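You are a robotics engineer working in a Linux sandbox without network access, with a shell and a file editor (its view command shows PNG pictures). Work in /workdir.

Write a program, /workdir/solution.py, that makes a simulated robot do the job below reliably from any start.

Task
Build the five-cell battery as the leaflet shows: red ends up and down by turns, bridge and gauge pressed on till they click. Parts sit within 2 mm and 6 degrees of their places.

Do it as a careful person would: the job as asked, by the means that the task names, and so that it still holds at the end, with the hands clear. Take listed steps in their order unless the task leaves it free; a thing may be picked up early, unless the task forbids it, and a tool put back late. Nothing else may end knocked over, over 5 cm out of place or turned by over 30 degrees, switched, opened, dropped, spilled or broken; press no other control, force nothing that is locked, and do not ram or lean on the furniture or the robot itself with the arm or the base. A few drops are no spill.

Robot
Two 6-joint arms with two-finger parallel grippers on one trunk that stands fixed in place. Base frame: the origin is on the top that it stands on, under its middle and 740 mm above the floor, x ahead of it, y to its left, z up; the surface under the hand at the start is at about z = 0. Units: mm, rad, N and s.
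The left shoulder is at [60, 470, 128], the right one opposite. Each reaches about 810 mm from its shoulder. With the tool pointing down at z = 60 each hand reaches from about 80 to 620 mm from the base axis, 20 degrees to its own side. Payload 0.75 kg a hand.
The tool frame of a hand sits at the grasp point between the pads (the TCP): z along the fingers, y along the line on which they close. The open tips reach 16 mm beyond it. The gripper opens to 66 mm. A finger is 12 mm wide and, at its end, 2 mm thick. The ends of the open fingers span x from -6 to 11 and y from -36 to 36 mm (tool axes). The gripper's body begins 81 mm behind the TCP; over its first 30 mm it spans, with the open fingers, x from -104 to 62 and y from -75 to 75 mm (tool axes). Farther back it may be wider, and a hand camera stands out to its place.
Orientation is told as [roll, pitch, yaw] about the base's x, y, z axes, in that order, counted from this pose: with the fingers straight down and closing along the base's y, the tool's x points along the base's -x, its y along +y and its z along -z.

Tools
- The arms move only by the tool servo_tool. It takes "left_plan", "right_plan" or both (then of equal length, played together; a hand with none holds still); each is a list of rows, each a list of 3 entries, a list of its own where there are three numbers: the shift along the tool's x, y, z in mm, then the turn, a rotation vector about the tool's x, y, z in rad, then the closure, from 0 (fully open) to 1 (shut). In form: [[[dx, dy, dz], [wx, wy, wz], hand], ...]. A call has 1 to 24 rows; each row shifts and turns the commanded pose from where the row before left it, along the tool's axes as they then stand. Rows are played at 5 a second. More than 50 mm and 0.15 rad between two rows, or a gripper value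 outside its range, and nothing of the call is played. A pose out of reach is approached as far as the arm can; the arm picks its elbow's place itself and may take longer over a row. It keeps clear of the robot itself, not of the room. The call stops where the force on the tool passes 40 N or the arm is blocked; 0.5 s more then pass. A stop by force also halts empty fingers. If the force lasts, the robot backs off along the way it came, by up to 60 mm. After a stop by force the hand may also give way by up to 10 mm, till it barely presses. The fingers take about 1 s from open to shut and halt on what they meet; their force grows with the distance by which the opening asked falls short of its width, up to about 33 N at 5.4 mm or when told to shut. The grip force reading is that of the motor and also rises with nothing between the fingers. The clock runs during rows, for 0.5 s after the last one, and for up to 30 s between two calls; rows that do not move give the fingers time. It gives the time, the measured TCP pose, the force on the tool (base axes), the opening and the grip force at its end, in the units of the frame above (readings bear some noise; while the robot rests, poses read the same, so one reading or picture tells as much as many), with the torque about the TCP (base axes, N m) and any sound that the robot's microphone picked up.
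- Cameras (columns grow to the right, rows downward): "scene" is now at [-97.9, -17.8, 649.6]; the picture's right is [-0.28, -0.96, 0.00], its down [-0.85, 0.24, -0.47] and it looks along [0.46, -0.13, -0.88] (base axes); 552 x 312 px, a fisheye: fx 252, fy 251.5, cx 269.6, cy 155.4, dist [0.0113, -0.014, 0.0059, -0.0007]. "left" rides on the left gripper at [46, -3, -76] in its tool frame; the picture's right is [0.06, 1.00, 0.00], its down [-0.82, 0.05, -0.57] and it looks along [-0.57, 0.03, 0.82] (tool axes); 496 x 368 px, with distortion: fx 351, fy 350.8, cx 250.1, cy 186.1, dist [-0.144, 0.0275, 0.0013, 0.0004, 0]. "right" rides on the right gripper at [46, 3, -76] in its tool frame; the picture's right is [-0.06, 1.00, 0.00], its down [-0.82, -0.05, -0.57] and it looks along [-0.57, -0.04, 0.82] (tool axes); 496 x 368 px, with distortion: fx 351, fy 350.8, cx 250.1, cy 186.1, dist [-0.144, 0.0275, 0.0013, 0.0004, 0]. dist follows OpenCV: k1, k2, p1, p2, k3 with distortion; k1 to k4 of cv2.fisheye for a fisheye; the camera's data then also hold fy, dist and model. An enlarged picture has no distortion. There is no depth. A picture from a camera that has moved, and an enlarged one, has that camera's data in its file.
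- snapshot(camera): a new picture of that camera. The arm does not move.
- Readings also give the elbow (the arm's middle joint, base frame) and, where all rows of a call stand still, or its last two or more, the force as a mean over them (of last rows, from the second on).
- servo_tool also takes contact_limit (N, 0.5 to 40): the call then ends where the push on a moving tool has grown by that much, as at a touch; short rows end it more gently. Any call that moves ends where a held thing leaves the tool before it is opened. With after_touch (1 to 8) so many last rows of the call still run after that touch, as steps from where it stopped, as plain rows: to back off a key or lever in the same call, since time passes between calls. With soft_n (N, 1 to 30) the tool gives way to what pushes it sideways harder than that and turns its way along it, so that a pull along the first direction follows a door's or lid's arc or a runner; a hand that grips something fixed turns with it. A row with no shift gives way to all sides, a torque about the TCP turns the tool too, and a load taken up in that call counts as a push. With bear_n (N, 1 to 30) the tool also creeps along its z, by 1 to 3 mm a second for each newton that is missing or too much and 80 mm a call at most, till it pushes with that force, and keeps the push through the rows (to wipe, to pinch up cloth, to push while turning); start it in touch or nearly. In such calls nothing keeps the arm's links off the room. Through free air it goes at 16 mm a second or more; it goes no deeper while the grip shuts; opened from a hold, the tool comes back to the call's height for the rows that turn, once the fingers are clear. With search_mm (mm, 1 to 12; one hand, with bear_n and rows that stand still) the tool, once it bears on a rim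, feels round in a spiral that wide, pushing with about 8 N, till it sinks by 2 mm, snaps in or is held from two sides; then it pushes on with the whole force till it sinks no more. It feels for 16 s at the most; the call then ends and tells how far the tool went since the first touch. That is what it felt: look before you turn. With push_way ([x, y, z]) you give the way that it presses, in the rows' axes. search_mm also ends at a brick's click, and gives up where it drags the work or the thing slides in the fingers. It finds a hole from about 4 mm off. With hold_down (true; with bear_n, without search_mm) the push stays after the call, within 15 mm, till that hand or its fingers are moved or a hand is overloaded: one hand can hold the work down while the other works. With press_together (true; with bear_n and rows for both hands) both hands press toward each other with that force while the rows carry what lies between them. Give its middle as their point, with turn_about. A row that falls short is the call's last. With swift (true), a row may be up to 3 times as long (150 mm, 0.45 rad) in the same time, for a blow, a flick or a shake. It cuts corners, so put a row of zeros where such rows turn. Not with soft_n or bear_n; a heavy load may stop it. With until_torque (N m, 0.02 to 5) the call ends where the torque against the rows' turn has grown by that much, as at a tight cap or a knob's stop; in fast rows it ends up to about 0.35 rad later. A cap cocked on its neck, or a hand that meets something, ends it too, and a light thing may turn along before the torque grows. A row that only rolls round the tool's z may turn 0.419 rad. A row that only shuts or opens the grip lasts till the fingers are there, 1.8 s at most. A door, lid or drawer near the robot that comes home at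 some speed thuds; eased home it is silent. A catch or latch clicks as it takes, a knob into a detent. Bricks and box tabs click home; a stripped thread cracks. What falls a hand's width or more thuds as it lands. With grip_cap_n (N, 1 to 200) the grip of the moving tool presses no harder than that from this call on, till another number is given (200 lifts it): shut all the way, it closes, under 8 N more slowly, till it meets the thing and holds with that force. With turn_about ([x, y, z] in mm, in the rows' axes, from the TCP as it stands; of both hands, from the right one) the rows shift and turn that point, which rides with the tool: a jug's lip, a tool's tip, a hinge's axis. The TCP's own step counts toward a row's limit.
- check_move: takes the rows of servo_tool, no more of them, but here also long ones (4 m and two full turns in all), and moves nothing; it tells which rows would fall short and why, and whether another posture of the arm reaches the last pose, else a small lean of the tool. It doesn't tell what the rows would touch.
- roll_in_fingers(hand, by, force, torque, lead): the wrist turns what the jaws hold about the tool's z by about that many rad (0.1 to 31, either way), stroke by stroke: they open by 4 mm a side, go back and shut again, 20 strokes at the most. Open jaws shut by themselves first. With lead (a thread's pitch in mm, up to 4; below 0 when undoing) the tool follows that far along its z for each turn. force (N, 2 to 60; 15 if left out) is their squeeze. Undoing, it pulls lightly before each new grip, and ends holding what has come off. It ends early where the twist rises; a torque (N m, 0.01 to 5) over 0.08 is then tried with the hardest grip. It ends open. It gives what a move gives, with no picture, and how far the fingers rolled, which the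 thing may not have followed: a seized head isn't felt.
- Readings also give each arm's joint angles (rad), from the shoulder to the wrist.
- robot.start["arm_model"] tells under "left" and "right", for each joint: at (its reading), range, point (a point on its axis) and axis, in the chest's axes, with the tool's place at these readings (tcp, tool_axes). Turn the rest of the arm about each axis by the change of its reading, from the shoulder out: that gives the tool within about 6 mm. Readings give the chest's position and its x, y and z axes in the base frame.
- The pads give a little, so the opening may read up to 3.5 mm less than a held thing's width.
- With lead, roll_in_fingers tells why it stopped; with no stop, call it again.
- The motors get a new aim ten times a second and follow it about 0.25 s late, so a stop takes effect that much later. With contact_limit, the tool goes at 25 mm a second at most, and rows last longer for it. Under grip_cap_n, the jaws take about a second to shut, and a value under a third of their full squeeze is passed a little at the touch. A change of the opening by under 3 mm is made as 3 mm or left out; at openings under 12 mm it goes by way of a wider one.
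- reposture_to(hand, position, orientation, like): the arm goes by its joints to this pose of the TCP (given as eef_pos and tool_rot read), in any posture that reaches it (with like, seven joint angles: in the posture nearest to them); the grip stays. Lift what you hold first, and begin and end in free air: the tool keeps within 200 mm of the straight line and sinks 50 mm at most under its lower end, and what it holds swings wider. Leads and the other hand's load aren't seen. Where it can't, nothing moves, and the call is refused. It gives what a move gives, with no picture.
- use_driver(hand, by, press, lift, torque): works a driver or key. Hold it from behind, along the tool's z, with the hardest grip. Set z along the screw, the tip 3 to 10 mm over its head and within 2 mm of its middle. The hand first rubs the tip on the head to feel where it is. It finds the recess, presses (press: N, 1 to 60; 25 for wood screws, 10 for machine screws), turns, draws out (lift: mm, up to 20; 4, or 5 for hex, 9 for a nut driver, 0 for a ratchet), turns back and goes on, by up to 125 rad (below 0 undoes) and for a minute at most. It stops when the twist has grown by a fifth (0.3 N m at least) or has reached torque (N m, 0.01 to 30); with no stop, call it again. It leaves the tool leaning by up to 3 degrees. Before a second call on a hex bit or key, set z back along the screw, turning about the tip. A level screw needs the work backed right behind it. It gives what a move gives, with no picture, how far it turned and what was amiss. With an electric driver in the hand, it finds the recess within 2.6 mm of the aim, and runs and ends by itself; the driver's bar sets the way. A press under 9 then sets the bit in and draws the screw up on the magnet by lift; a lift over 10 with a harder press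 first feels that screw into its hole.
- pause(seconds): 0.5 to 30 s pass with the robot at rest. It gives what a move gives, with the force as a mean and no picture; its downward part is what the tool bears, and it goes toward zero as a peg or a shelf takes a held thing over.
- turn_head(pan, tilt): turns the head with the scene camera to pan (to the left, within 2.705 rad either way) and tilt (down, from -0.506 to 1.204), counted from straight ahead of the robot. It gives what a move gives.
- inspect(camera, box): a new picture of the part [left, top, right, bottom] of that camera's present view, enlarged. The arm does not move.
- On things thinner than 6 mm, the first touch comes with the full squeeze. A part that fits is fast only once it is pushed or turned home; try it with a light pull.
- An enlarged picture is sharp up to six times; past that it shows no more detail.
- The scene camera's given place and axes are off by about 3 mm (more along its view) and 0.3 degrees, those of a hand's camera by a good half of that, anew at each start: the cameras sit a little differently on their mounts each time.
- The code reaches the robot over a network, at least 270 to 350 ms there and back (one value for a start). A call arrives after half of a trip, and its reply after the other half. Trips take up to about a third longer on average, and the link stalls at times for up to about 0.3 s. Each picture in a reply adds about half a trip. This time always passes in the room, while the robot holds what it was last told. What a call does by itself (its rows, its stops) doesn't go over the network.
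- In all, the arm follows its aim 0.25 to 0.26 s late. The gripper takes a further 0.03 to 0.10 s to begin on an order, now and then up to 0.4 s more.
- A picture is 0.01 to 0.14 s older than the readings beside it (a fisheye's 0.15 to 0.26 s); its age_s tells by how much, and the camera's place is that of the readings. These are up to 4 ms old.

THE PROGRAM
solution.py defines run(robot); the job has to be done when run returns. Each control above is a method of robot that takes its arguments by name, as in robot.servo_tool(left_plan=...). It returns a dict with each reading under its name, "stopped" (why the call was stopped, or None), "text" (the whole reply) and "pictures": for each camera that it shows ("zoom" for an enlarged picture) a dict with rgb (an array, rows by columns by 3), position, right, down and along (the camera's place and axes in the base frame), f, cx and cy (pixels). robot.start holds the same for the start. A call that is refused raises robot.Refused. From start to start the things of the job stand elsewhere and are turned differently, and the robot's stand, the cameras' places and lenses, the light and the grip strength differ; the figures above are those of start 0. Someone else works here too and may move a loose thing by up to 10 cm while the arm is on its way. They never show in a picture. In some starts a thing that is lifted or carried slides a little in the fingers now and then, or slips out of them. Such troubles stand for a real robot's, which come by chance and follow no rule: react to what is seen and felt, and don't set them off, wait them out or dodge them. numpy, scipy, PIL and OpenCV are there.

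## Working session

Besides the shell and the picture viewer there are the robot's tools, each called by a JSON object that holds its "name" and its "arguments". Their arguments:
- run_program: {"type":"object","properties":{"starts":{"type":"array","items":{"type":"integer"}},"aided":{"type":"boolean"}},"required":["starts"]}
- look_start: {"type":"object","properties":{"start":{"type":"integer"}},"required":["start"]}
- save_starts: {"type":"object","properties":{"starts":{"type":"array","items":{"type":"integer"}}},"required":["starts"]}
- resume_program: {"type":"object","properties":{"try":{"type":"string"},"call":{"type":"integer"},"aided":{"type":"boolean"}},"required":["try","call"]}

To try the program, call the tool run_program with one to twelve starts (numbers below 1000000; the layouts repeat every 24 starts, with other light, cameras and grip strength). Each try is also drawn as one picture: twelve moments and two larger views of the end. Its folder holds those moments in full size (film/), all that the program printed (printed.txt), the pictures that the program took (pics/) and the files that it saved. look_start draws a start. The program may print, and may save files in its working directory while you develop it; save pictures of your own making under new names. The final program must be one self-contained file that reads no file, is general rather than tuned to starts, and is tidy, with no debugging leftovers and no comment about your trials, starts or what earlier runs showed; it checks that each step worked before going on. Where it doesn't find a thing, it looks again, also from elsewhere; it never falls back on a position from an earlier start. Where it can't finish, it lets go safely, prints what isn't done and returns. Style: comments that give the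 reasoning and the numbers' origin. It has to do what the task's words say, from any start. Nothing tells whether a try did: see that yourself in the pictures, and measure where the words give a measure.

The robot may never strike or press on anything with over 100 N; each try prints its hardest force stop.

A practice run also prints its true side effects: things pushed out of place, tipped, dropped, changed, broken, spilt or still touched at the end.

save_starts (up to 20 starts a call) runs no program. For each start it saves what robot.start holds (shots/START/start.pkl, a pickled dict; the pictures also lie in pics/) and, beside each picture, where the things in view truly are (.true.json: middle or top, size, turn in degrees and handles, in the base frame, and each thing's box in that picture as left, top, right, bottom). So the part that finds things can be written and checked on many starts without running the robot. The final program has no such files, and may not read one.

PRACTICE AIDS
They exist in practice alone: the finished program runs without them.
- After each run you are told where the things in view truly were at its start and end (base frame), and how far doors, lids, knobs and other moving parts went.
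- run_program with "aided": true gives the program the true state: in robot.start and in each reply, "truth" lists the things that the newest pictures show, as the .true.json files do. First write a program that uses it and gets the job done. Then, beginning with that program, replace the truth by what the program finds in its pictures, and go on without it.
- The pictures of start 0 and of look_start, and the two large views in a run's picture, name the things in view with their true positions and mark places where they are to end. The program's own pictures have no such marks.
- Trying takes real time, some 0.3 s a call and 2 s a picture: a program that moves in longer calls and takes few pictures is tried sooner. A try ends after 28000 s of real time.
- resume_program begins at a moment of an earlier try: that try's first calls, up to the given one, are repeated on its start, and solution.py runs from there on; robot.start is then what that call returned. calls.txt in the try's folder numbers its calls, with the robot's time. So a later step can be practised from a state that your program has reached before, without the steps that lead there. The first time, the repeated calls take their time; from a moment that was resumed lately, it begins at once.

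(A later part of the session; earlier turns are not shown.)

View /workdir/tmp/a.png

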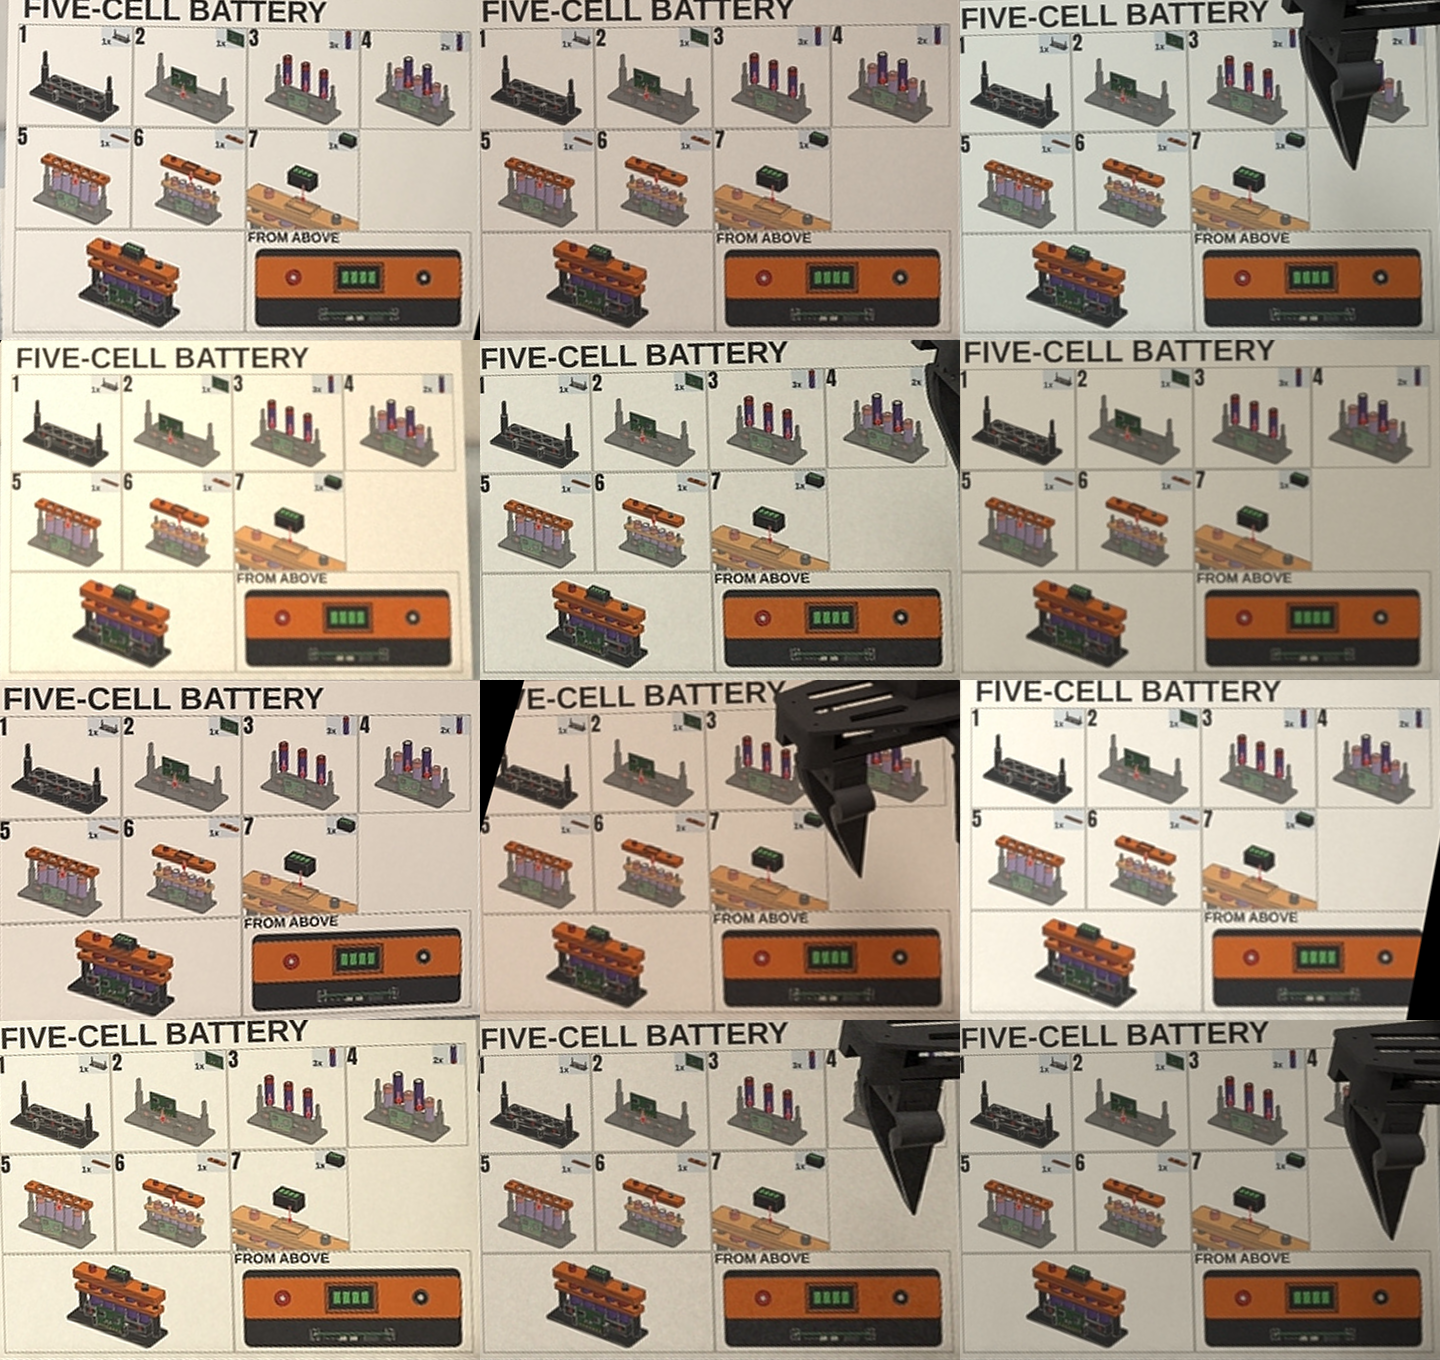

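```bash
cd /workdir; ls; wc -l src/*.py; cat mk.sh; cat dev/layer.py; ls runs | tail -20
```

```text
bak
dev
mk.sh
mont.py
ov.sh
pics
runs
shots
solution.py
src
start0
survey
tmp
   95 src/p1_geometry.py
  118 src/p2_shapes.py
   72 src/p3_models.py
  269 src/p4_vision.py
  177 src/p5_arm.py
  102 src/p6_filter.py
  240 src/p7_sight.py
  192 src/p8_plan.py
  453 src/p9_job.py
 1718 total
#!/bin/bash
# mk.sh [stop_at] [resume state] [experiment file]
cd /workdir
{ cat src/p*.py; echo; echo "DEV_PATIENCE=${PAT:-7}; STOP_AT=${1:-99}; RESUME='${2}'; TRACED=[n for n in ('calibrate','pick','put_down','insert','release','carry_out','press','withdraw','take_stock','set_aside','verify') if hasattr(Job,n)]"
  if [ -n "$3" ]; then cat $3; else printf 'def EXPERIMENT(job):\n    job.build(); job.finish()\n'; fi
  cat dev/layer.py; } > solution.py
python -c "import ast;ast.parse(open('/workdir/solution.py').read())"; python -m pyflakes solution.py 2>/dev/null


# ================= development layer =================
import pickle, time, traceback, os, builtins
np.set_printoptions(precision=2, suppress=True, linewidth=200)
LOG = open("log.txt", "w"); SHOTS = []; T0 = time.time(); NOW = [0., 0, ""]
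def log(*a):
    builtins.print(f"{NOW[0]:.0f}s c{NOW[1]}", *[f"{x:.2f}" if isinstance(x, float) else x for x in a], file=LOG, flush=True)
def print(*a):
    log("TROUBLE", *a); builtins.print(f"{NOW[0]:.0f}s", *a)
class Proxy:
    def __init__(s, robot): s.r = robot; s.start = robot.start; s.Refused = robot.Refused
    def __getattr__(s, name):
        def call(**k):
            r = getattr(s.r, name)(**k); NOW[1] += 1; NOW[0] = r.get("time") or NOW[0]
            extra = [l for l in r["text"].split("\n") if not l.startswith(("time", "left_", "right_", "chest", "head", "right joints", "taken", "left joints", "stops so far")) and "of its own" not in l]
            if extra and name != "check_move": log("TEXT", name, extra)
            return r
        return call
_rated = rated_fit; LAST = []
def rated_fit(picture, bodies, start, doubt, widest):
    m, fit = _rated(picture, bodies, start, doubt, widest); LAST.append((m, fit)); return m, fit
_measure = Sight.measure; PNG = {}
def measure(self, picture, camera, thing, *a, **k):
    del LAST[:]
    bodies = self.bodies(camera, [thing] + self.known(thing)); prior, J = self.between(camera, thing); S = J @ self.doubt @ J.T
    v = _measure(self, picture, camera, thing, *a, **k)
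    m, fit = max(LAST, key=first) if LAST else (0, None)
    cam = "hand" if camera is self.hand else "head"
    d = twist(inv(prior) @ fit.pose) if fit else np.zeros(6)
    log(f"  #{len(SHOTS)} {cam} {thing.kind.name} {v} m{m:.2f} q{fit.quality if fit else 0:.2f} n{len(LAST)} moved", d[:3].round(1), np.degrees(d[3:]).round(1), "sig", np.sqrt(np.diag(S))[:3].round(1))
    if PNG.get("of") is not picture: PNG.update(of=picture, png=cv2.imencode(".jpg", picture.rgb, [cv2.IMWRITE_JPEG_QUALITY, 97, cv2.IMWRITE_JPEG_SAMPLING_FACTOR, cv2.IMWRITE_JPEG_SAMPLING_FACTOR_444])[1])
    SHOTS.append(dict(call=NOW[1], cam=cam, bodies=[(k.name, p) for k, p in bodies], fit=fit.pose if fit else None, S=S, v=v, m=m,
                      png=PNG["png"], f=picture.f, centre=picture.centre, hidden=picture.hidden, pitch=picture.pitch, white=self.white[camera], phase=NOW[2], pose=camera.pose, tool=self.tool.pose, opening=self.arm.opening))
    return v
Sight.measure = measure
def describe(x):
    if isinstance(x, Node): return x.kind.name + (f"@{x.pose[:3, 3].round()} up{x.pose[:3, 2].round(2)}" if x.found else "")
    if isinstance(x, Step): return x.name
    if isinstance(x, Move): return f"cost {x.cost:.1f} skew {x.skew} w{x.grip.width} at {apply(x.grip.pose, (2.5, 0, 16)).round()} dir {x.grip.pose[:3, 2].round(2)}"
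    if isinstance(x, Kind): return x.name
    if isinstance(x, np.ndarray) and x.shape == (4, 4): return f"@{x[:3, 3].round()} up{x[:3, 2].round(2)}"
    return ""
def traced(cls, name, show=None):
    f = getattr(cls, name)
    def g(self, *a, **k):
        NOW[2] = name
        log("DO", name, *map(describe, a))
        return f(self, *a, **k)
    setattr(cls, name, g)
for name in TRACED: traced(Job, name)
_follow = Arm.follow
def follow(self, rows, *a, **k):
    try: _follow(self, rows, *a, **k)
    finally:
        e = tool_pose(self.joints)[:3, 3] - tool_pose(rows[-1])[:3, 3]
        log(f"    follow n{len(rows)} at", tool_pose(self.joints)[:3, 3].round(), "err", e.round(1), "dq", ((self.joints - rows[-1]) * 1e3).round().astype(int), "F", self.force, "w", self.opening)
Arm.follow = follow
_way = free_way; _arch = arch; TRIED = [0]
def arch(*a): TRIED[0] += 1; return _arch(*a)
def free_way(start, goal, opening, obstacles, load):
    TRIED[0] = 0; way = _way(start, goal, opening, obstacles, load)
    gaps = np.array([clearance(q, opening, obstacles, SAFE, load) for q in way])
    if TRIED[0] > 15: log("WAY tried", TRIED[0], "gaps", gaps.round().astype(int)[::max(1, len(gaps) // 14)])
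    return way
_take = Arm.take
def take(self, reply): _take(self, reply); self.force = reply["right_wrist_force"]
Arm.take = take
Job.note = lambda self, *a: log("NOTE", *a)
class Saver(pickle.Pickler):
    def persistent_id(s, o):
        if isinstance(o, Proxy): return "robot"
        if isinstance(o, Kind): return ("kind", KINDS.index(o))
        if isinstance(o, type) and o.__name__ in ("Job", "Arm", "Sight", "Node", "Tool"): return ("class", o.__name__)
class Loader(pickle.Unpickler):
    def persistent_load(s, p): return s.robot if p == "robot" else KINDS[p[1]] if p[0] == "kind" else globals()[p[1]]
def save_state(job, tag):
    Saver(open(f"state_{tag}.pkl", "wb")).dump((NOW[1], job)); log("STATE", tag, "after call", NOW[1])
def load_state(robot, path):
    l = Loader(open(path, "rb")); l.robot = robot; NOW[1], job = l.load(); return job
_carry = Job.carry_out
def carry_out(self, stage):
    k = [i for i, s in enumerate(STEPS) if s is stage][0]
    save_state(self, f"c{NOW[1]}")
    if k == STOP_AT: raise SystemExit
    log("offsets deg", np.degrees(self.tool.offsets), "mount", twist(inv(self.sight.mount) @ self.sight.hand.local)[:3])
    return _carry(self, stage)
Job.carry_out = carry_out
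_withdraw = Job.withdraw
def withdraw(self): save_state(self, f"c{NOW[1]}"); return _withdraw(self)
Job.withdraw = withdraw
PATIENCE = min(PATIENCE, DEV_PATIENCE)
_run = run
def run(robot):
    robot = Proxy(robot)
    try:
        if RESUME: EXPERIMENT(load_state(robot, RESUME))
        else: _run(robot)
    except SystemExit: pass
    except Exception: log(traceback.format_exc()); builtins.print(traceback.format_exc()[-300:])
    log("END real", time.time() - T0, "cpu", time.process_time())
    pickle.dump(SHOTS, open("shots.pkl", "wb"))
026_start27
026_start28
026_start29
026_start32
026_start36
027_start32
028_start32
029_start32
030_start30
030_start31
030_start33
030_start34
030_start35
030_start37
030_start38
030_start39
030_start40
030_start41
030_start46
030_start48
```

```bash
cd /workdir; cat src/p1*.py src/p2*.py src/p3*.py
```

```text
"""Build the five-cell battery with the right arm.

Every thing on the bench has a model made of boxes and cylinders. Its edges are fitted to the
pictures, and one Kalman filter turns these fits into the poses of the things and into the
errors of the arm's joints and of both cameras. Each part is looked at before it is gripped,
again in the fingers, and once more in its place. Units: mm, rad, N and s.
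"""
import re
from collections import namedtuple
from contextlib import contextmanager
from itertools import groupby, product
from operator import itemgetter

import cv2
import numpy as np
from scipy.signal import fftconvolve
from scipy.sparse.csgraph import dijkstra
from scipy.spatial.transform import Rotation

first = itemgetter(0)


class Trouble(Exception):
    """A step did not go as it should; the bench has to be looked over again."""


class Halted(Trouble):
    """The arm did not get to the end of a move."""


class Dropped(Trouble):
    """The part has left the fingers."""


# ---------------------------------------------------------------- poses, as 4 x 4 matrices

def frame(rotation=np.eye(3), origin=(0, 0, 0)):
    pose = np.eye(4)
    pose[:3, :3], pose[:3, 3] = rotation, origin
    return pose


def shift(x=0, y=0, z=0):
    return frame(origin=(x, y, z))


def turn(x=0, y=0, z=0):
    return frame(cv2.Rodrigues(np.array([x, y, z], float))[0])


def inv(pose):
    return frame(pose[:3, :3].T, -pose[:3, :3].T @ pose[:3, 3])


def apply(pose, points):
    return np.asarray(points, float) @ pose[:3, :3].T + pose[:3, 3]


def step(x):
    """The pose of a twist: three shifts, then a rotation vector."""
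    return shift(*x[:3]) @ turn(*x[3:])


def twist(pose):
    return np.r_[pose[:3, 3], Rotation.from_matrix(pose[:3, :3]).as_rotvec()]


def adjoint(pose):
    """Carries a small twist from the axes of `pose` into those that `pose` is given in."""
    rotation = pose[:3, :3]
    return np.block([[rotation, np.cross(pose[:3, 3], rotation.T).T], [np.zeros((3, 3)), rotation]])


def spread(sigmas, axes=np.eye(4)):
    """Covariance of a pose whose six errors are independent along `axes`, given in its own frame."""
    carry = adjoint(axes)
    return carry @ np.diag(np.square(sigmas)) @ carry.T


def level_at(pose, point):
    """The bench's axes at a point of a thing, in the thing's frame."""
    return inv(pose) @ frame(origin=apply(pose, point))


def lifted(pose, height):
    return shift(z=height) @ pose


def circle(count):
    return np.linspace(0, 2 * np.pi, count, endpoint=False)


BALL = np.array([way / np.linalg.norm(way) for way in np.array(list(product((-1, 0, 1), repeat=3))) if way.any()])


# ---------------------------------------------------------------- shapes

TABLE, BLACK, ORANGE, PURPLE, RED, GREEN, WOOD, GREY, METAL, PAPER = range(10)
EDGE_GAP = 1.5                      # between the points at which an edge is looked for


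class Prism:
    """An upright box or cylinder in its thing's frame, less its holes.

    `rims` tells which of its lower and upper rim are sharp enough to measure by.
    """

    def __init__(self, paint, middle, half, z, corner=0., holes=(), rims=(True, True)):
        self.paint, self.z, self.corner, self.holes, self.sharp = paint, z, corner, holes, rims
        self.middle, self.half = np.array(middle, float), np.array(half, float)
        self.round = corner >= max(half)

    def span(self, origin, rays):
        """Where each ray (a column) enters and leaves the prism, and through which faces."""
        a, b = (self.z[0] - origin[2]) / rays[2], (self.z[1] - origin[2]) / rays[2]
        enter, leave = np.minimum(a, b), np.maximum(a, b)
        face_in, face_out = np.zeros((2, len(a)), int)
        start = origin[:2] - self.middle
        if self.round:
            norm = rays[0] ** 2 + rays[1] ** 2
            nearest = -(start @ rays[:2]) / norm
            square = nearest ** 2 - (start @ start - self.corner ** 2) / norm
            chord = np.sqrt(np.maximum(square, 0))
            slabs = [(np.where(square > 0, nearest - chord, np.inf), nearest + chord)]
        else:
            ends = [((-h - s) / r, (h - s) / r) for h, s, r in zip(self.half, start, rays)]
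            slabs = [(np.minimum(a, b), np.maximum(a, b)) for a, b in ends]
        for face, (a, b) in enumerate(slabs, 1):
            face_in[a > enter], face_out[b < leave] = face, face
            enter, leave = np.maximum(enter, a), np.minimum(leave, b)
        return enter, leave, face_in, face_out

    def hit(self, origin, rays):
        enter, leave, face, _ = self.span(origin, rays)
        for k, hole in enumerate(self.holes, 1):
            a, b, _, wall = hole.span(origin, rays)
            inside = (a <= enter + 1e-6) & (b > enter)
            enter, face = np.where(inside, b, enter), np.where(inside, wall + 3 * k, face)
        return np.where((enter < leave - 1e-6) & (enter > 0), enter, np.inf), face

    def outline(self, gap):
        """Points round the prism's footprint, and its direction at each."""
        if self.round:
            angle = circle(max(12, int(2 * np.pi * self.corner / gap)))
            out = np.c_[np.cos(angle), np.sin(angle)]
            return self.middle + self.corner * out, out[:, ::-1] * [-1, 1]
        points, along = [], []
        for out in np.array([(1, 0), (-1, 0), (0, 1), (0, -1)]):
            length = self.half @ abs(out[::-1]) - max(self.corner, 0.4)
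            for s in np.linspace(-length, length, max(2, int(2 * length / gap))):
                points.append(self.middle + out * self.half + s * out[::-1])
                along.append(out[::-1])
        return np.array(points), np.array(along)

    def rims(self):
        """Rows of a point on a sharp rim and the rim's direction there."""
        points, along = self.outline(EDGE_GAP)
        flat = np.zeros(len(points))
        own = [np.c_[points, flat + z, along, flat] for z, sharp in zip(self.z, self.sharp) if sharp]
        return own + [rim for hole in self.holes for rim in hole.rims()]

    def uprights(self, eye):
        """The same for a box's upright edges, or for a cylinder's outline as seen from `eye`."""
        low, high = self.z
        if high - low < 3 or (self.corner > 1 and not self.round):
            return []
        if self.round:
            sight = eye[:2] - self.middle
            wide = np.arccos(min(1, self.corner / np.hypot(*sight)))
            angle = np.arctan2(sight[1], sight[0]) + np.array([wide, -wide])
            feet = self.middle + self.corner * np.c_[np.cos(angle), np.sin(angle)]
        else:
            feet = self.middle + (self.half - 0.3 * self.corner) * list(product((1, -1), repeat=2))
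        heights = np.linspace(low + 1, high - 1, int((high - low) / EDGE_GAP))
        return [np.array([(*foot, z, 0, 0, 1) for foot in feet for z in heights])]

    def distance(self, points):
        """How far each point is from the prism, its holes filled; below 0 inside it."""
        side = abs(points[:, :2] - self.middle) - self.half + self.corner
        side = np.hypot(*np.maximum(side, 0).T) + np.minimum(side.max(1), 0) - self.corner
        up = np.maximum(self.z[0] - points[:, 2], points[:, 2] - self.z[1])
        return np.hypot(np.maximum(side, 0), np.maximum(up, 0)) + np.minimum(np.maximum(side, up), 0)


def disc(paint, middle, radius, z, **more):
    return Prism(paint, middle, (radius, radius), z, radius, **more)


class Kind:
    """The model of a thing: its prisms, the colours that betray it and the ways it can rest.

    The rare ways are believed only where they fit a picture better by a tenth. `lean` is how far it
    may be from level as it rests: a loose part may lie over a board's edge.
    """

    def __init__(self, name, colours, prisms, rests=(np.eye(4),), rare=(), lean=0.15):
        self.name, self.colours, self.prisms, self.lean = name, colours, prisms, lean
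        self.rests = [(rest, 1) for rest in rests] + [(rest, 0.9) for rest in rare]
        self.rims = np.vstack([rim for prism in prisms for rim in prism.rims()])
        low = np.min([[*(p.middle - p.half), p.z[0]] for p in prisms], 0)
        high = np.max([[*(p.middle + p.half), p.z[1]] for p in prisms], 0)
        self.corners = np.array(list(product(*zip(low, high))))
        self.middle, self.half, self.radius = (low + high) / 2, (high - low) / 2, np.linalg.norm(high - low) / 2
        self.skin = np.array([(*point, z) for p in prisms for point in p.outline(6)[0]
                              for z in np.linspace(*p.z, 2 + int((p.z[1] - p.z[0]) / 12))])

    def edges(self, eye):
        return np.vstack([self.rims] + [edge for prism in self.prisms for edge in prism.uprights(eye)])

    def distance(self, points):
        return np.min([prism.distance(points) for prism in self.prisms], 0)


# ---------------------------------------------------------------- the things, as measured in close-ups

# In the finished battery all these frames are parallel: x along the row of cells, the card on the -y side.
SOCKETS = [(24 * k, 0) for k in range(-2, 3)]
POSTS = [(-72, 0), (72, 0)]
BASE_TOP = 6                        # of the two wooden boards and of the holder's plate
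BEVEL = 1.0                         # their lower edges show this far above the table
LEVEL = 1e-3
UPPER_RIM, NO_RIM = (False, True), (False, False)
UPRIGHT, OVERTURNED = np.eye(4), turn(x=np.pi)
ON_ITS_SIDE = turn(x=np.pi / 2), turn(x=-np.pi / 2)

HOLDER = Kind("holder", [BLACK], [
    Prism(BLACK, (0, -8.1), (81.8, 29.8), (BEVEL, BASE_TOP), 5),
    Prism(BLACK, (0, 0), (62, 14), (BASE_TOP, 26), 3,
          [disc(None, at, radius, z, rims=UPPER_RIM) for radius, z in ((11, (24.6, 26)), (9.5, (BASE_TOP, 24.6)))
           for at in SOCKETS]),
    *[disc(METAL, at, 5, (BASE_TOP, 6.3), rims=UPPER_RIM) for at in SOCKETS],
    *[disc(BLACK, at, 6.4, (BASE_TOP, 48.3)) for at in POSTS],
    *[disc(BLACK, at, 3.9, (48.3, 77), rims=NO_RIM) for at in POSTS],
    *[Prism(BLACK, (x, -28), (3.2, 4), (BASE_TOP, 24.6)) for x in (-28.25, 28.25)]],
    lean=LEVEL)
CARD = Kind("card", [GREEN, BLACK], [
    Prism(GREEN, (0, 0), (28, 0.8), (-19, 19)),
    Prism(BLACK, (-15.1, -1.9), (5.9, 1.1), (2.8, 12.3)),
    Prism(BLACK, (14.5, -2.9), (5.5, 2.1), (1, 11)),
    *[Prism(METAL, (x, -2.9), (2.6, 2.1), (-5.5, 0), 2, rims=NO_RIM) for x in (-6.7, 1.2)]],
    rare=ON_ITS_SIDE)
CELL = Kind("cell", [PURPLE, RED], [
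    disc(PURPLE, (0, 0), 9.1, (-31.9, 20.1)),
    disc(RED, (0, 0), 9.1, (20.1, 31.8), rims=UPPER_RIM),
    disc(METAL, (0, 0), 4.6, (31.8, 32.4), rims=UPPER_RIM),
    disc(METAL, (0, 0), 6.9, (-32.3, -31.9), rims=(True, False))],
    (UPRIGHT, OVERTURNED, ON_ITS_SIDE[0]))
SPACER = Kind("spacer", [ORANGE], [
    Prism(ORANGE, (0, 0), (80, 14), (-4, 4), 4,
          [disc(None, at, 10, (-4, 4)) for at in SOCKETS] + [disc(None, at, 4.5, (-4, 4)) for at in POSTS])])
BRIDGE = Kind("bridge", [ORANGE, RED], [
    Prism(ORANGE, (0, 0), (81.7, 15.8), (-6.4, 7), 4),
    Prism(ORANGE, (0, 0), (19.5, 11.6), (7, 12.2), 0, [Prism(None, (0, 0), (17.4, 9.4), (7, 12.2))]),
    *[disc(paint, (x, 0), 5.85, (7, 15.1)) for paint, x in ((RED, -52), (BLACK, 52))],
    *[disc(METAL, (x, 0), 2.4, (15.1, 16.3), rims=UPPER_RIM) for x in (-52, 52)]],
    rare=(OVERTURNED, *ON_ITS_SIDE))
GAUGE = Kind("gauge", [BLACK, GREEN], [
    Prism(BLACK, (0, 0), (17, 8.85), (-8.35, 8.35), 1),
    *[Prism(GREEN, (7.06 * k, 0), (2.7, 4.55), (8.35, 8.95), rims=UPPER_RIM) for k in (-1.5, -0.5, 0.5, 1.5)]],
    (UPRIGHT, ON_ITS_SIDE[0]), (turn(x=np.pi / 4), OVERTURNED, turn(y=np.pi / 2)))
# Turned so, a part keeps its outline and differs only in its colours.
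LOOK_ALIKES = {CARD: [turn(z=np.pi)], CELL: [OVERTURNED], BRIDGE: [turn(z=np.pi)], GAUGE: [OVERTURNED, *ON_ITS_SIDE]}
RACK = Kind("rack", [WOOD], [
    Prism(WOOD, (0, 0), (80, 65), (BEVEL, BASE_TOP)),
    *[Prism(GREY, (0, y), (xs[-1] + 16.5, 14), (BASE_TOP, 21.7), 4,
            [disc(None, (x, y), 10.2, (BASE_TOP, 21.7), rims=UPPER_RIM) for x in xs])
      for y, xs in ((-28, (-50, 0, 50)), (28, (-25, 25)))]],
    lean=LEVEL)
BOARD = Kind("parts board", [WOOD], [
    Prism(WOOD, (0, 0), (95, 85), (BEVEL, BASE_TOP)),
    *[Prism(GREY, (x, -67), (3.2, 4), (BASE_TOP, 20)) for x in (-68.3, -11.7)]],
    lean=LEVEL)
# The leaflet is an A3 sheet on a stand. It is known by its large drawing of the battery from above.
LEAFLET = Kind("leaflet", [ORANGE, BLACK], [
    Prism(PAPER, (0, 148.5), (210, 148.5), (-3, 0)),
    Prism(BLACK, (101.5, 46), (92.5, 34), (0, 0.1), 6, rims=UPPER_RIM),
    Prism(ORANGE, (101.5, 55), (92.5, 18), (0.1, 0.2), 4, rims=UPPER_RIM),
    Prism(BLACK, (101.5, 55), (20, 11), (0.2, 0.3), rims=UPPER_RIM)],
    (turn(x=np.radians(62)),), lean=0.03)
ARM_BASE = [Kind("arm's base", [], [disc(BLACK, (60, -470), radius, (0, top))]) for radius, top in ((110, 18), (74, 80), (52, 150))]
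KEEP_OUT = Kind("zone round the base", [], [disc(BLACK, (60, -470), 110, (-50, 87))])      # as check_move tells it
FIXTURES = ARM_BASE + [Kind("mast", [], [disc(GREY, (0, 0), 55, (0, 650))]),
                       Kind("wall", [], [Prism(PAPER, (300, -750), (600, 100), (0, 900))])]
```

```bash
cd /workdir; cat src/p4*.py src/p5*.py
```

```text
# ---------------------------------------------------------------- vision

# The paints' colours under white light, the table's taken as 1.
PALETTE = np.array([(1, 1, 1), (.25, .25, .27), (1.2, .62, .12), (.55, .35, .85), (1.1, .22, .2), (.22, .52, .27),
                    (1.05, .85, .55), (.7, .7, .72), (.95, .95, .95), (1.25, 1.18, 1.08)])
SEEN_AS = np.array([TABLE, BLACK, ORANGE, PURPLE, RED, GREEN, WOOD, TABLE, TABLE, TABLE])
Edges = namedtuple("Edges", "points pixels normals before beyond")
Fit = namedtuple("Fit", "pose information quality")
GOOD, FAIR = 0.8, 0.55              # merits: a true fit in plain view is over the first, a false one under the second
SCATTER = np.random.default_rng(0).normal(size=(40, 6))     # where a poor fit begins again, in sigmas


class Picture:
    """An enlarged picture, which is free of distortion, with its colours balanced on the table's.

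    Its paints are named on a grid of samples, `pitch` pixels apart.
    """

    def __init__(self, data, white, pitch=3):
        self.f, self.centre = data["f"], np.array([data["cx"], data["cy"]])
        self.pose, self.rgb, self.pitch = camera_pose(data), data["rgb"], pitch
        self.size = np.array(self.rgb.shape[1::-1])
        self.soft = cv2.GaussianBlur(self.rgb.astype(np.float32), (0, 0), 0.8) / np.float32(white)
        self.paints = name_paints(self.soft[::pitch, ::pitch].copy())
        self.samples = np.indices(self.paints.shape)[::-1].reshape(2, -1).T * pitch
        self.hidden = np.zeros(self.paints.shape, np.uint8)

    def hide(self, corners):
        """Mark what lies behind a convex piece of the robot."""
        if (corners[:, 2] > 5).sum() > 2:
            outline = cv2.convexHull(np.int32(self.pixels(corners[corners[:, 2] > 5]) / self.pitch * 16))
            cv2.fillConvexPoly(self.hidden, outline, 1, shift=4)

    def pixels(self, points):
        return points[..., :2] / np.maximum(points[..., 2:], 1) * self.f + self.centre

    def rays(self, pixels):
        return np.c_[(pixels - self.centre) / self.f, np.ones(len(pixels))]

    def shows(self, pixels):
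        inside = ((pixels > 4) & (pixels < self.size - 5)).all(1)
        column, row = np.clip(pixels / self.pitch + 0.5, 0, np.array(self.hidden.shape[::-1]) - 1).astype(int).T
        return inside & (self.hidden[row, column] == 0)


def name_paints(colours):
    """The likeliest paint of each pixel. Orange turns pink in a glare."""
    hue, saturation, value = cv2.split(cv2.cvtColor(colours, cv2.COLOR_RGB2HSV))
    tinted = (saturation > 0.2) & (saturation * value > 0.06)
    return np.select([tinted & ((hue < 13) | (hue > 330)),
                      tinted & (hue < 48) & (saturation > np.interp(hue, (20, 32), (0.3, 0.7))),
                      tinted & (hue < 56) & (value > 0.3),
                      tinted & (hue >= 56) & (hue < 175),
                      tinted & (hue > 245),
                      value < 0.5],
                     [RED, ORANGE, WOOD, GREEN, PURPLE, BLACK], TABLE)


def camera_pose(data):
    axes = np.array([data["right"], data["down"], data["along"]]).T
    return frame(Rotation.from_matrix(axes).as_matrix(), data["position"])


def cast(bodies, rays):
    """Depth, paint, face and body that each ray meets first; bodies are (kind, pose in the camera)."""
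    depth = np.full(len(rays), np.inf)
    paint, face, body = np.zeros(len(rays), int), np.zeros(len(rays), int), np.full(len(rays), -1)
    unit = rays / np.linalg.norm(rays, axis=1)[:, None]
    for n, (kind, pose) in enumerate(bodies):
        middle = apply(pose, kind.middle)
        near = np.flatnonzero(middle @ middle - (unit @ middle) ** 2 < kind.radius ** 2)
        eye, own = inv(pose)[:3, 3], (rays[near] @ pose[:3, :3]).T + 1e-12
        for k, prism in enumerate(kind.prisms if len(near) else ()):
            distance, side = prism.hit(eye, own)
            first = distance < depth[near]
            met = near[first]
            depth[met], paint[met], body[met] = distance[first], prism.paint, n
            face[met] = (n * 64 + k + 1) * 64 + side[first]
    return depth, paint, face, body


def sketch(picture, bodies):
    """The paint that each sample should show, and the number of the body there."""
    _, paint, _, body = cast(bodies, picture.rays(picture.samples))
    return SEEN_AS[paint].reshape(picture.paints.shape), body.reshape(picture.paints.shape)


def grown(mask, by):
    return cv2.dilate(np.uint8(mask), np.ones((2 * by + 1,) * 2)) > 0


def unexplained(picture, bodies):
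    """The samples that show neither the robot nor the paint of one of these bodies."""
    paint, body = sketch(picture, bodies)
    free = picture.hidden == 0
    for colour in range(BLACK, GREY):
        free &= ~(grown(paint == colour, 1) & (picture.paints == colour))
    for n, (kind, _) in enumerate(bodies):
        if kind is LEAFLET:         # its many small drawings are not in the model
            free &= body != n
    return free


def misses(picture, kind):
    """How much each sample speaks against the body's being there; a foreign paint may just lie on top of it."""
    return np.where(np.isin(picture.paints, [TABLE, WOOD, *kind.colours]), 1, 0.25)


def agreement(picture, bodies):
    """For each colour of the first body, how many samples agree with the picture and how many bear on it."""
    kind = bodies[0][0]
    paint, body = sketch(picture, bodies)
    shown, counts = picture.hidden == 0, []
    near = grown((body == 0) & (paint != TABLE), 3) & shown
    for colour in kind.colours:
        due, seen = (body == 0) & (paint == colour) & shown, picture.paints == colour
        lacking = misses(picture, kind)[due & ~grown(seen, 1)].sum()
        counts.append(((due & seen).sum(), lacking + (near & seen & ~grown(paint == colour, 1)).sum()))
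    return np.array(counts)[:, 0], np.sum(counts, 1) + 1


def likeness(picture, bodies, pose):
    """The share of agreement at this pose. Each colour counts by the root of its area, so that a small one has its say."""
    hits, total = agreement(picture, [(bodies[0][0], pose)] + bodies[1:])
    return (hits / np.sqrt(total)).sum() / np.sqrt(total).sum()


def mistaken(picture, bodies, pose):
    """Whether the colours speak clearly for the first body's lying the other way round."""
    return any(likeness(picture, bodies, pose @ turned) > likeness(picture, bodies, pose) + 0.1
               for turned in LOOK_ALIKES.get(bodies[0][0], ()))


def slide(picture, free, kind, pose, doubt):
    """Move a body across the picture, as far as `doubt` allows, to where its paints match best; with the score."""
    paint = sketch(picture, [(kind, pose)])[0]
    own = paint != TABLE
    if not own.any():
        return 0, pose
    layers = [(grown(own, 2) & ~own, -0.5 * np.isin(picture.paints, kind.colours))]
    layers += [(paint == colour, np.where(picture.paints == colour, 1, -misses(picture, kind))) for colour in kind.colours]
    score = sum(fftconvolve(np.float32(votes * free), np.float32(mask[::-1, ::-1])) for mask, votes in layers)
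    moves = (np.indices(score.shape).reshape(2, -1).T - own.shape + 1)[:, ::-1] * picture.pitch
    ray = picture.rays(picture.samples[own.ravel()].mean(0)[None])
    middle = apply(inv(pose), ray * apply(pose, kind.middle)[2])
    jacobian = slopes(picture, pose, middle[[0, 0]], np.eye(2))
    firmness = np.linalg.inv(jacobian @ doubt @ jacobian.T)
    best = np.argmax(score.ravel() - 1e6 * ((moves @ firmness * moves).sum(1) > 16))      # within four sigmas
    return score.flat[best], pose @ step(doubt @ jacobian.T @ firmness @ moves[best])


def visible_edges(picture, bodies):
    """The edge points of the first body that show, with no other edge within 2.5 px to confuse them."""
    kind, pose = bodies[0]
    edges = kind.edges(inv(pose)[:3, 3])
    points = apply(pose, edges[:, :3])
    pixels = picture.pixels(points)
    along = picture.pixels(apply(pose, edges[:, :3] + 0.1 * edges[:, 3:])) - pixels
    length = np.hypot(*along.T) + 1e-9
    normals = along[:, ::-1] * [-1, 1] / length[:, None]
    keep = np.flatnonzero(picture.shows(pixels) & (points[:, 2] > 20) & (length * points[:, 2] > 0.02 * picture.f))
    keep = keep[cast(bodies, picture.rays(pixels[keep]))[0] > points[keep, 2] - 0.3]
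    probes = np.vstack([pixels[keep] + s * normals[keep] for s in (-2.5, -0.3, 0.3, 2.5)])
    _, paint, face, _ = (result.reshape(4, -1) for result in cast(bodies, picture.rays(probes)))
    plain = (paint[0] == paint[1]) & (paint[2] == paint[3]) & (face[1] != face[2])
    plain &= (paint[1] != paint[2]) | ((face[0] == face[1]) & (face[2] == face[3]))
    keep = keep[plain]
    return Edges(edges[keep, :3], pixels[keep], normals[keep], paint[1, plain], paint[2, plain])


def find_edges(picture, edges, reach):
    """How far along its normal each edge point really lies, and how distinct it is there (0 to 1)."""
    way = np.arange(-reach - 2, reach + 2.1, 0.5)
    lines = edges.pixels[:, None] + way[None, :, None] * edges.normals[:, None]
    aside = (edges.normals[:, ::-1] * [-1.5, 1.5])[:, None]
    colour = sum(cv2.remap(picture.soft, np.float32(lines + k * aside), None, cv2.INTER_LINEAR,
                           borderMode=cv2.BORDER_REPLICATE) for k in (-1, 0, 1)) / 3
    change, way = colour[:, 2:] - colour[:, :-2], way[1:-1]
    strength = np.linalg.norm(change, axis=2)
    # Between two paints that differ clearly, the colour has to change the right way.
    expected = PALETTE[edges.beyond] - PALETTE[edges.before]
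    contrast = np.linalg.norm(expected, axis=1)[:, None]
    strength[(contrast > 0.4) & (np.einsum("nkc,nc->nk", change, expected) < 0.2 * contrast * strength)] = 0
    peak = (strength[:, 1:-1] >= strength[:, :-2]) & (strength[:, 1:-1] > strength[:, 2:])
    score = peak * np.sqrt(strength[:, 1:-1]) * np.exp(-0.5 * (way[1:-1] / (0.6 * reach)) ** 2)
    best, rows = score.argmax(1) + 1, np.arange(len(score))
    a, b, c = (strength[rows, best + k] for k in (-1, 0, 1))
    weight = np.clip((b - 0.02) / 0.09, 0, 1) * (score.max(1) > 0)      # the grain reaches 0.02
    return (way[best] + 0.25 * (a - c) / np.minimum(a - 2 * b + c, -1e-6)) * (weight > 0), weight


def slopes(picture, pose, points, normals):
    """Pixels that each point moves along its normal per unit of the body's twist."""
    seen = apply(pose, points)
    pull = np.c_[normals, -(normals * seen[:, :2]).sum(1) / seen[:, 2]] * picture.f / seen[:, 2:] @ pose[:3, :3]
    return np.c_[pull, np.cross(points, pull)]


def fit_edges(picture, bodies, start, doubt, widest):
    """Fit the first body to the picture, from `start`; its listed pose is the prior, `doubt` its covariance.

    The quality is the share of its edges, by their contrast, that then lie within 1.2 px or 0.4 mm of a real one.
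    """
    (kind, prior), pose, firmness = bodies[0], start, np.linalg.inv(doubt)
    for reach in np.geomspace(widest, 3, 4):
        edges = visible_edges(picture, [(kind, pose)] + bodies[1:])
        if len(edges.points) < 12:
            return None
        offset, weight = find_edges(picture, edges, reach)
        jacobian = slopes(picture, pose, edges.points, edges.normals)
        so_far, x = twist(inv(prior) @ pose), np.zeros(6)
        for scale in reach / np.arange(1, 6):
            # Errors run alike along an edge, so each point counts as no better than half the reach.
            trust = weight / (1 + ((offset - jacobian @ x) / scale) ** 2) ** 2 / (reach / 2) ** 2
            information = jacobian.T @ (jacobian * trust[:, None])
            x = np.linalg.solve(information + firmness, jacobian.T @ (trust * offset) - firmness @ so_far)
        pose = pose @ step(x)
    clear = np.clip(np.linalg.norm(PALETTE[edges.beyond] - PALETTE[edges.before], axis=1) / 0.4, 0.1, 1)
    met = (abs(offset - jacobian @ x) < max(1.2, 0.4 * picture.f / pose[2, 3])) & (weight > 0.1)
    return Fit(pose, information, clear[met].sum() / (clear.sum() + 2))


def rated_fit(picture, bodies, start, doubt, widest):
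    """An edge fit, after its merit: 1 where all its edges and all its colours agree with the picture."""
    fit = fit_edges(picture, bodies, start, doubt, widest)
    if fit is None:
        return 0, None
    # A glare turns black as light as the table. The holder has edges enough to go by; the gauge, if nearly all are met.
    at_least = {HOLDER: fit.quality, GAUGE: 2 * fit.quality - 1.1}.get(bodies[0][0], 0)
    return (fit.quality + max(likeness(picture, bodies, fit.pose), at_least)) / 2, fit


def best_fit(picture, bodies, doubt, widest):
    """Fit the first body from its listed pose and, while that comes out poor, from elsewhere within `doubt`."""
    kind, prior = bodies[0]

    def starts():
        free, pose = unexplained(picture, bodies[1:]), prior
        for _ in range(2):
            pose = slide(picture, free, kind, pose, doubt)[1]
        yield pose
        yield from (prior @ step(jump) for jump in SCATTER @ np.linalg.cholesky(doubt).T)
        if kind is HOLDER and fit and doubt[0, 0] > 10 ** 2:        # one socket may have been taken for another
            yield from [fit.pose @ shift(*socket) for socket in SOCKETS]

    merit, fit = rated_fit(picture, bodies, prior, doubt, widest)
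    tried = [picture.pixels(apply(prior, kind.corners))]
    for start in starts() if merit < GOOD else ():
        corners = picture.pixels(apply(start, kind.corners))
        if merit < GOOD and abs(corners - tried).max((1, 2)).min() > 8:      # a fit reaches that far by itself
            tried.append(corners)
            merit, fit = max((merit, fit), rated_fit(picture, bodies, start, doubt, 10), key=first)
    moved = twist(inv(prior) @ fit.pose) if fit else np.zeros(6)
    return merit * (moved @ np.linalg.solve(doubt, moved) < 50), fit


def model_error(pose, points):
    """The covariance that no fit of these edge points gets below, as models and edges are off by 0.15 to 0.3 mm.

    From afar they are off by more. The distance is told by the size alone, so it is the worse the smaller the part that shows.
    """
    x, y, z = middle = apply(pose, points.mean(0))
    distance = np.linalg.norm(middle)
    sight = inv(pose) @ turn(z=np.arctan2(y, x)) @ turn(y=np.arccos(z / distance)) @ shift(z=distance)
    size = np.linalg.norm(apply(inv(sight), points)[:, :2].std(0))
    sigmas = np.array([0.15, 0.15, 0.3 * distance / size, 0.25 / size, 0.25 / size, 0.15 / size])
    return spread(sigmas * max(1, distance / 300), sight)


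# ---------------------------------------------------------------- the arm

# The right arm's sizes and joint ranges, as robot.start["arm_model"] gives them (its third joint is fixed).
SHOULDER, UPPER_ARM, FOREARM, WRIST = np.array([60., -470., 128.]), np.array([60., 0., 300.]), 300., 199.8
# The ranges are cut by 0.1 rad to leave room for corrections. The elbow and the wrist's bend keep
# off their singularities, at 0.2 and 0 rad, near which the arm does not follow its aim.
LOWEST, HIGHEST = np.array([-2.95, -1.7, 0.7, -2.95, 0.3, -2.95]), np.array([2.95, 1.12, 3.0, 2.95, 2.1, 2.95])
DOWN = turn(y=np.pi)                # the tool's axes when its roll, pitch and yaw are 0
WIDE = 66.                          # the gripper's full opening


def links(joints):
    """The frames after the six joints, the last of them moved out to the TCP."""
    waist = frame(origin=SHOULDER) @ turn(z=joints[0])
    upper = waist @ turn(y=joints[1])
    fore = upper @ shift(*UPPER_ARM) @ turn(y=joints[2])
    rolled = fore @ shift(z=FOREARM) @ turn(z=joints[3])
    bent = rolled @ turn(y=joints[4])
    return waist, upper, fore, rolled, bent, bent @ turn(z=joints[5]) @ shift(z=WRIST)


def tool_pose(joints):
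    return links(joints)[-1]


def tool_slopes(joints):
    """The tool's twist per radian of each joint."""
    frames = links(joints)
    return np.array([adjoint(inv(frames[-1]) @ link)[:, axis] for link, axis in zip(frames, (5, 4, 4, 5, 4, 5))]).T


def joints_for(tool):
    """The elbow-up joint angles for a pose of the tool, or for many; beyond its reach the arm is stretched toward it."""
    x, y, z = np.moveaxis(tool[..., :3, 3] - WRIST * tool[..., :3, 2] - SHOULDER, -1, 0)
    upper, crook = np.linalg.norm(UPPER_ARM), np.arctan2(UPPER_ARM[0], UPPER_ARM[2])
    bend = np.arccos(np.clip((x ** 2 + y ** 2 + z ** 2 - upper ** 2 - FOREARM ** 2) / (2 * upper * FOREARM), -1, 1))
    lean = np.arctan2(np.hypot(x, y), z) - np.arctan2(FOREARM * np.sin(bend), upper + FOREARM * np.cos(bend))
    waist, pitch = np.arctan2(y, x), lean + bend
    along = np.stack([np.sin(pitch) * np.cos(waist), np.sin(pitch) * np.sin(waist), np.cos(pitch)], -1)
    side = np.stack([-np.sin(waist), np.cos(waist), 0 * waist], -1)
    rest = np.stack([np.cross(side, along), side, along], -2) @ tool[..., :3, :3]      # the tool in the forearm's axes
    return np.stack([waist, lean - crook, bend + crook, np.arctan2(rest[..., 1, 2], rest[..., 0, 2]),
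                     np.arccos(np.clip(rest[..., 2, 2], -1, 1)), np.arctan2(rest[..., 2, 1], -rest[..., 2, 0])], -1)


def spare_turn(joints):
    """How far each joint is from the nearer end of its range."""
    return np.minimum(joints - LOWEST, HIGHEST - joints)


def arch(start, goal, bulge, count=9):
    """A way from one set of joint angles to another, from whose middle the joints swerve by `bulge`."""
    shares = np.linspace(0, 1, count)
    way = start + np.outer(shares ** 2 * (3 - 2 * shares), goal - start) + np.outer(np.sin(np.pi * shares), bulge)
    return np.clip(way, np.min([LOWEST, start, goal], 0), np.max([HIGHEST, start, goal], 0))


def read_tool(reply):
    return frame(Rotation.from_euler("xyz", reply["right_tool_rot"]).as_matrix(), reply["right_eef_pos"]) @ DOWN


def stride(before, after):
    """The move between two sets of joint angles, in rows of the longest kind (50 mm, 0.15 rad) less a margin."""
    move = twist(inv(tool_pose(before)) @ tool_pose(after))
    return max(np.linalg.norm(move[:3]) / 48, np.linalg.norm(move[3:]) / 0.144)


def paced(way, pace):
    """Rows along a list of joint angles, at `pace` of the top speed, gentle at both ends."""
    gone = np.cumsum([0] + [stride(a, b) + 1e-9 for a, b in zip(way, way[1:])])
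    count = int(gone[-1] / pace + 2)
    speed = np.minimum(1, np.minimum(np.arange(count) + 0.7, count - 0.3 - np.arange(count)) / 2)
    marks = np.cumsum(speed) / speed.sum() * gone[-1]
    return list(np.array([np.interp(marks, gone, joint) for joint in np.transpose(way)]).T)


class Arm:
    """Drives the right arm by its joint readings, making up for the joints' sag and friction.

    A joint that turns comes to rest at its aim, plus its sag, less its drag in the way it turned.
    Both are learned after every free move, starting from what is usual for this arm.
    """

    def __init__(self, robot):
        self.robot, self.clicks = robot, 0
        self.load = None                # the width of what the fingers hold
        self.take(robot.start)
        self.aim, self.closure = self.joints, 0.
        self.sag, self.drag = np.zeros(6), np.array([3, 17, 11, 4, 5, 4]) * 1e-3
        self.doubt = np.array([np.diag([8e-3, 0.3 * drag]) ** 2 for drag in self.drag])

    def take(self, reply):
        self.joints, self.opening = joints_for(read_tool(reply)), reply["right_grip_width"]
        self.push = reply["right_wrist_force"][2]
        self.clicks += bool(re.search("heard:.*(snap|click)", reply["text"]))

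    def row(self, before, after):
        move = twist(inv(tool_pose(before)) @ tool_pose(after))
        return [move[:3].tolist(), move[3:].tolist(), self.closure]

    def play(self, aims, **options):
        """Send joint aims as rows; a step that is too long for one row is split."""
        way = [self.aim]
        for aim in aims:
            way.extend(np.linspace(way[-1], aim, int(1.03 * stride(way[-1], aim)) + 2)[1:])
        for part in np.array_split(np.arange(1, len(way)), (len(way) + 22) // 24):
            reply = self.robot.servo_tool(right_plan=[self.row(way[k - 1], way[k]) for k in part], **options)
            self.take(reply)
            self.aim = way[part[-1]]
            halt = reply["stopped"] or ("a pose was out of reach" if "out of reach" in reply["text"] else "")
            if halt:
                self.aim = self.joints      # the next rows count from where the arm is
                self.doubt[:, 0, 0] += 8e-3 ** 2
            if self.load and ("left the tool" in halt or self.opening < self.load - 5):
                raise Dropped("the part has left the fingers")
            if halt:
                raise Halted(halt)

    def reaches(self, tool):
        """Whether the robot, which keeps a distance from its own body, would come to this reading of the tool."""
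        way = [*arch(self.aim, joints_for(tool @ shift(z=-80)), (0, -0.35, 0, 0, 0, 0)), joints_for(tool) - self.sag]
        return "fall short" not in self.robot.check_move(right_plan=[self.row(*pair) for pair in zip(way, way[1:])])["text"]

    def follow(self, rows, opening=None, free=True, **options):
        """Move through these joint readings, one a row; `free` says that nothing is touched on the way."""
        if opening is not None:
            self.closure = 1 - float(opening) / WIDE
        trail = [self.joints] * 3 + rows
        # A joint has to be led by its whole drag as soon as it is to turn by 2 mrad.
        ways = [np.clip((row - earlier) / 2e-3, -1, 1) for row, earlier in zip(rows, trail)]
        aims = [row - self.sag + way * self.drag for row, way in zip(rows, ways)]
        self.play(aims + aims[-1:], **options)
        self.doubt[:, 0, 0] += (1e-3 + 8e-3 * min(1, np.linalg.norm(rows[-1] - trail[0]))) ** 2
        for j in np.flatnonzero(abs(ways[-1]) == 1) if free else ():
            weights = np.array([1, -ways[-1][j]])
            gain = self.doubt[j] @ weights / (weights @ self.doubt[j] @ weights + 2e-3 ** 2)
            miss = np.clip(self.joints[j] - rows[-1][j], -0.03, 0.03)       # more than that is no sag
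            self.sag[j], self.drag[j] = (self.sag[j], self.drag[j]) + gain * miss
            self.doubt[j] -= np.outer(gain, weights @ self.doubt[j])

    def grip(self, opening):
        """Work the fingers alone, and wait for them."""
        self.closure = 1 - float(opening) / WIDE
        self.play([self.aim] * 2)


def slab(*sections):
    """Corners of a solid between two rectangles, each given as z, two x and two y."""
    return np.array([(x, y, z) for z, xs, ys in sections for x, y in product(xs, ys)], float)


def finger(side, opening):
    """A finger's three pieces in the tool's frame: a wedge, thin at the tip, whose pad leans back a little."""
    sections = [(z, xs, side * (opening / 2 + np.array(ys))) for z, xs, ys in (
        (16, (-3, 8), (0, 2)), (-30, (-19, 24), (3, 23)), (-52, (-28, 33), (5, 28)), (-75, (-20, 25), (6, 28)))]
    return [slab(*pair) for pair in zip(sections, sections[1:])]


def block(xs, ys, zs):
    return slab(*[(z, xs, ys) for z in zs])


# The finger rail, the camera, the bracket opposite it and the wrist, in the tool's frame.
HAND = [block((-24, 32), (-75, 75), (-75, -104)), block((32, 62), (-11, 11), (-68, -92)),
        block((-108, -20), (-26, 26), (-98, -150)), block((-42, 42), (-42, 42), (-104, -235))]


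def studded(piece, gap):
    """Points on the faces of a piece, about `gap` apart."""
    corners = piece.reshape(2, 2, 2, 3)
    counts = [2 + int(np.linalg.norm(np.diff(corners, axis=k), axis=3).max() / gap) for k in range(3)]
    shares = [np.linspace((1, 0), (0, 1), count) for count in counts]
    outer = np.ones(counts, bool)
    outer[1:-1, 1:-1, 1:-1] = False
    return np.einsum("ai,bj,ck,ijkx->abcx", *shares, corners)[outer]
```

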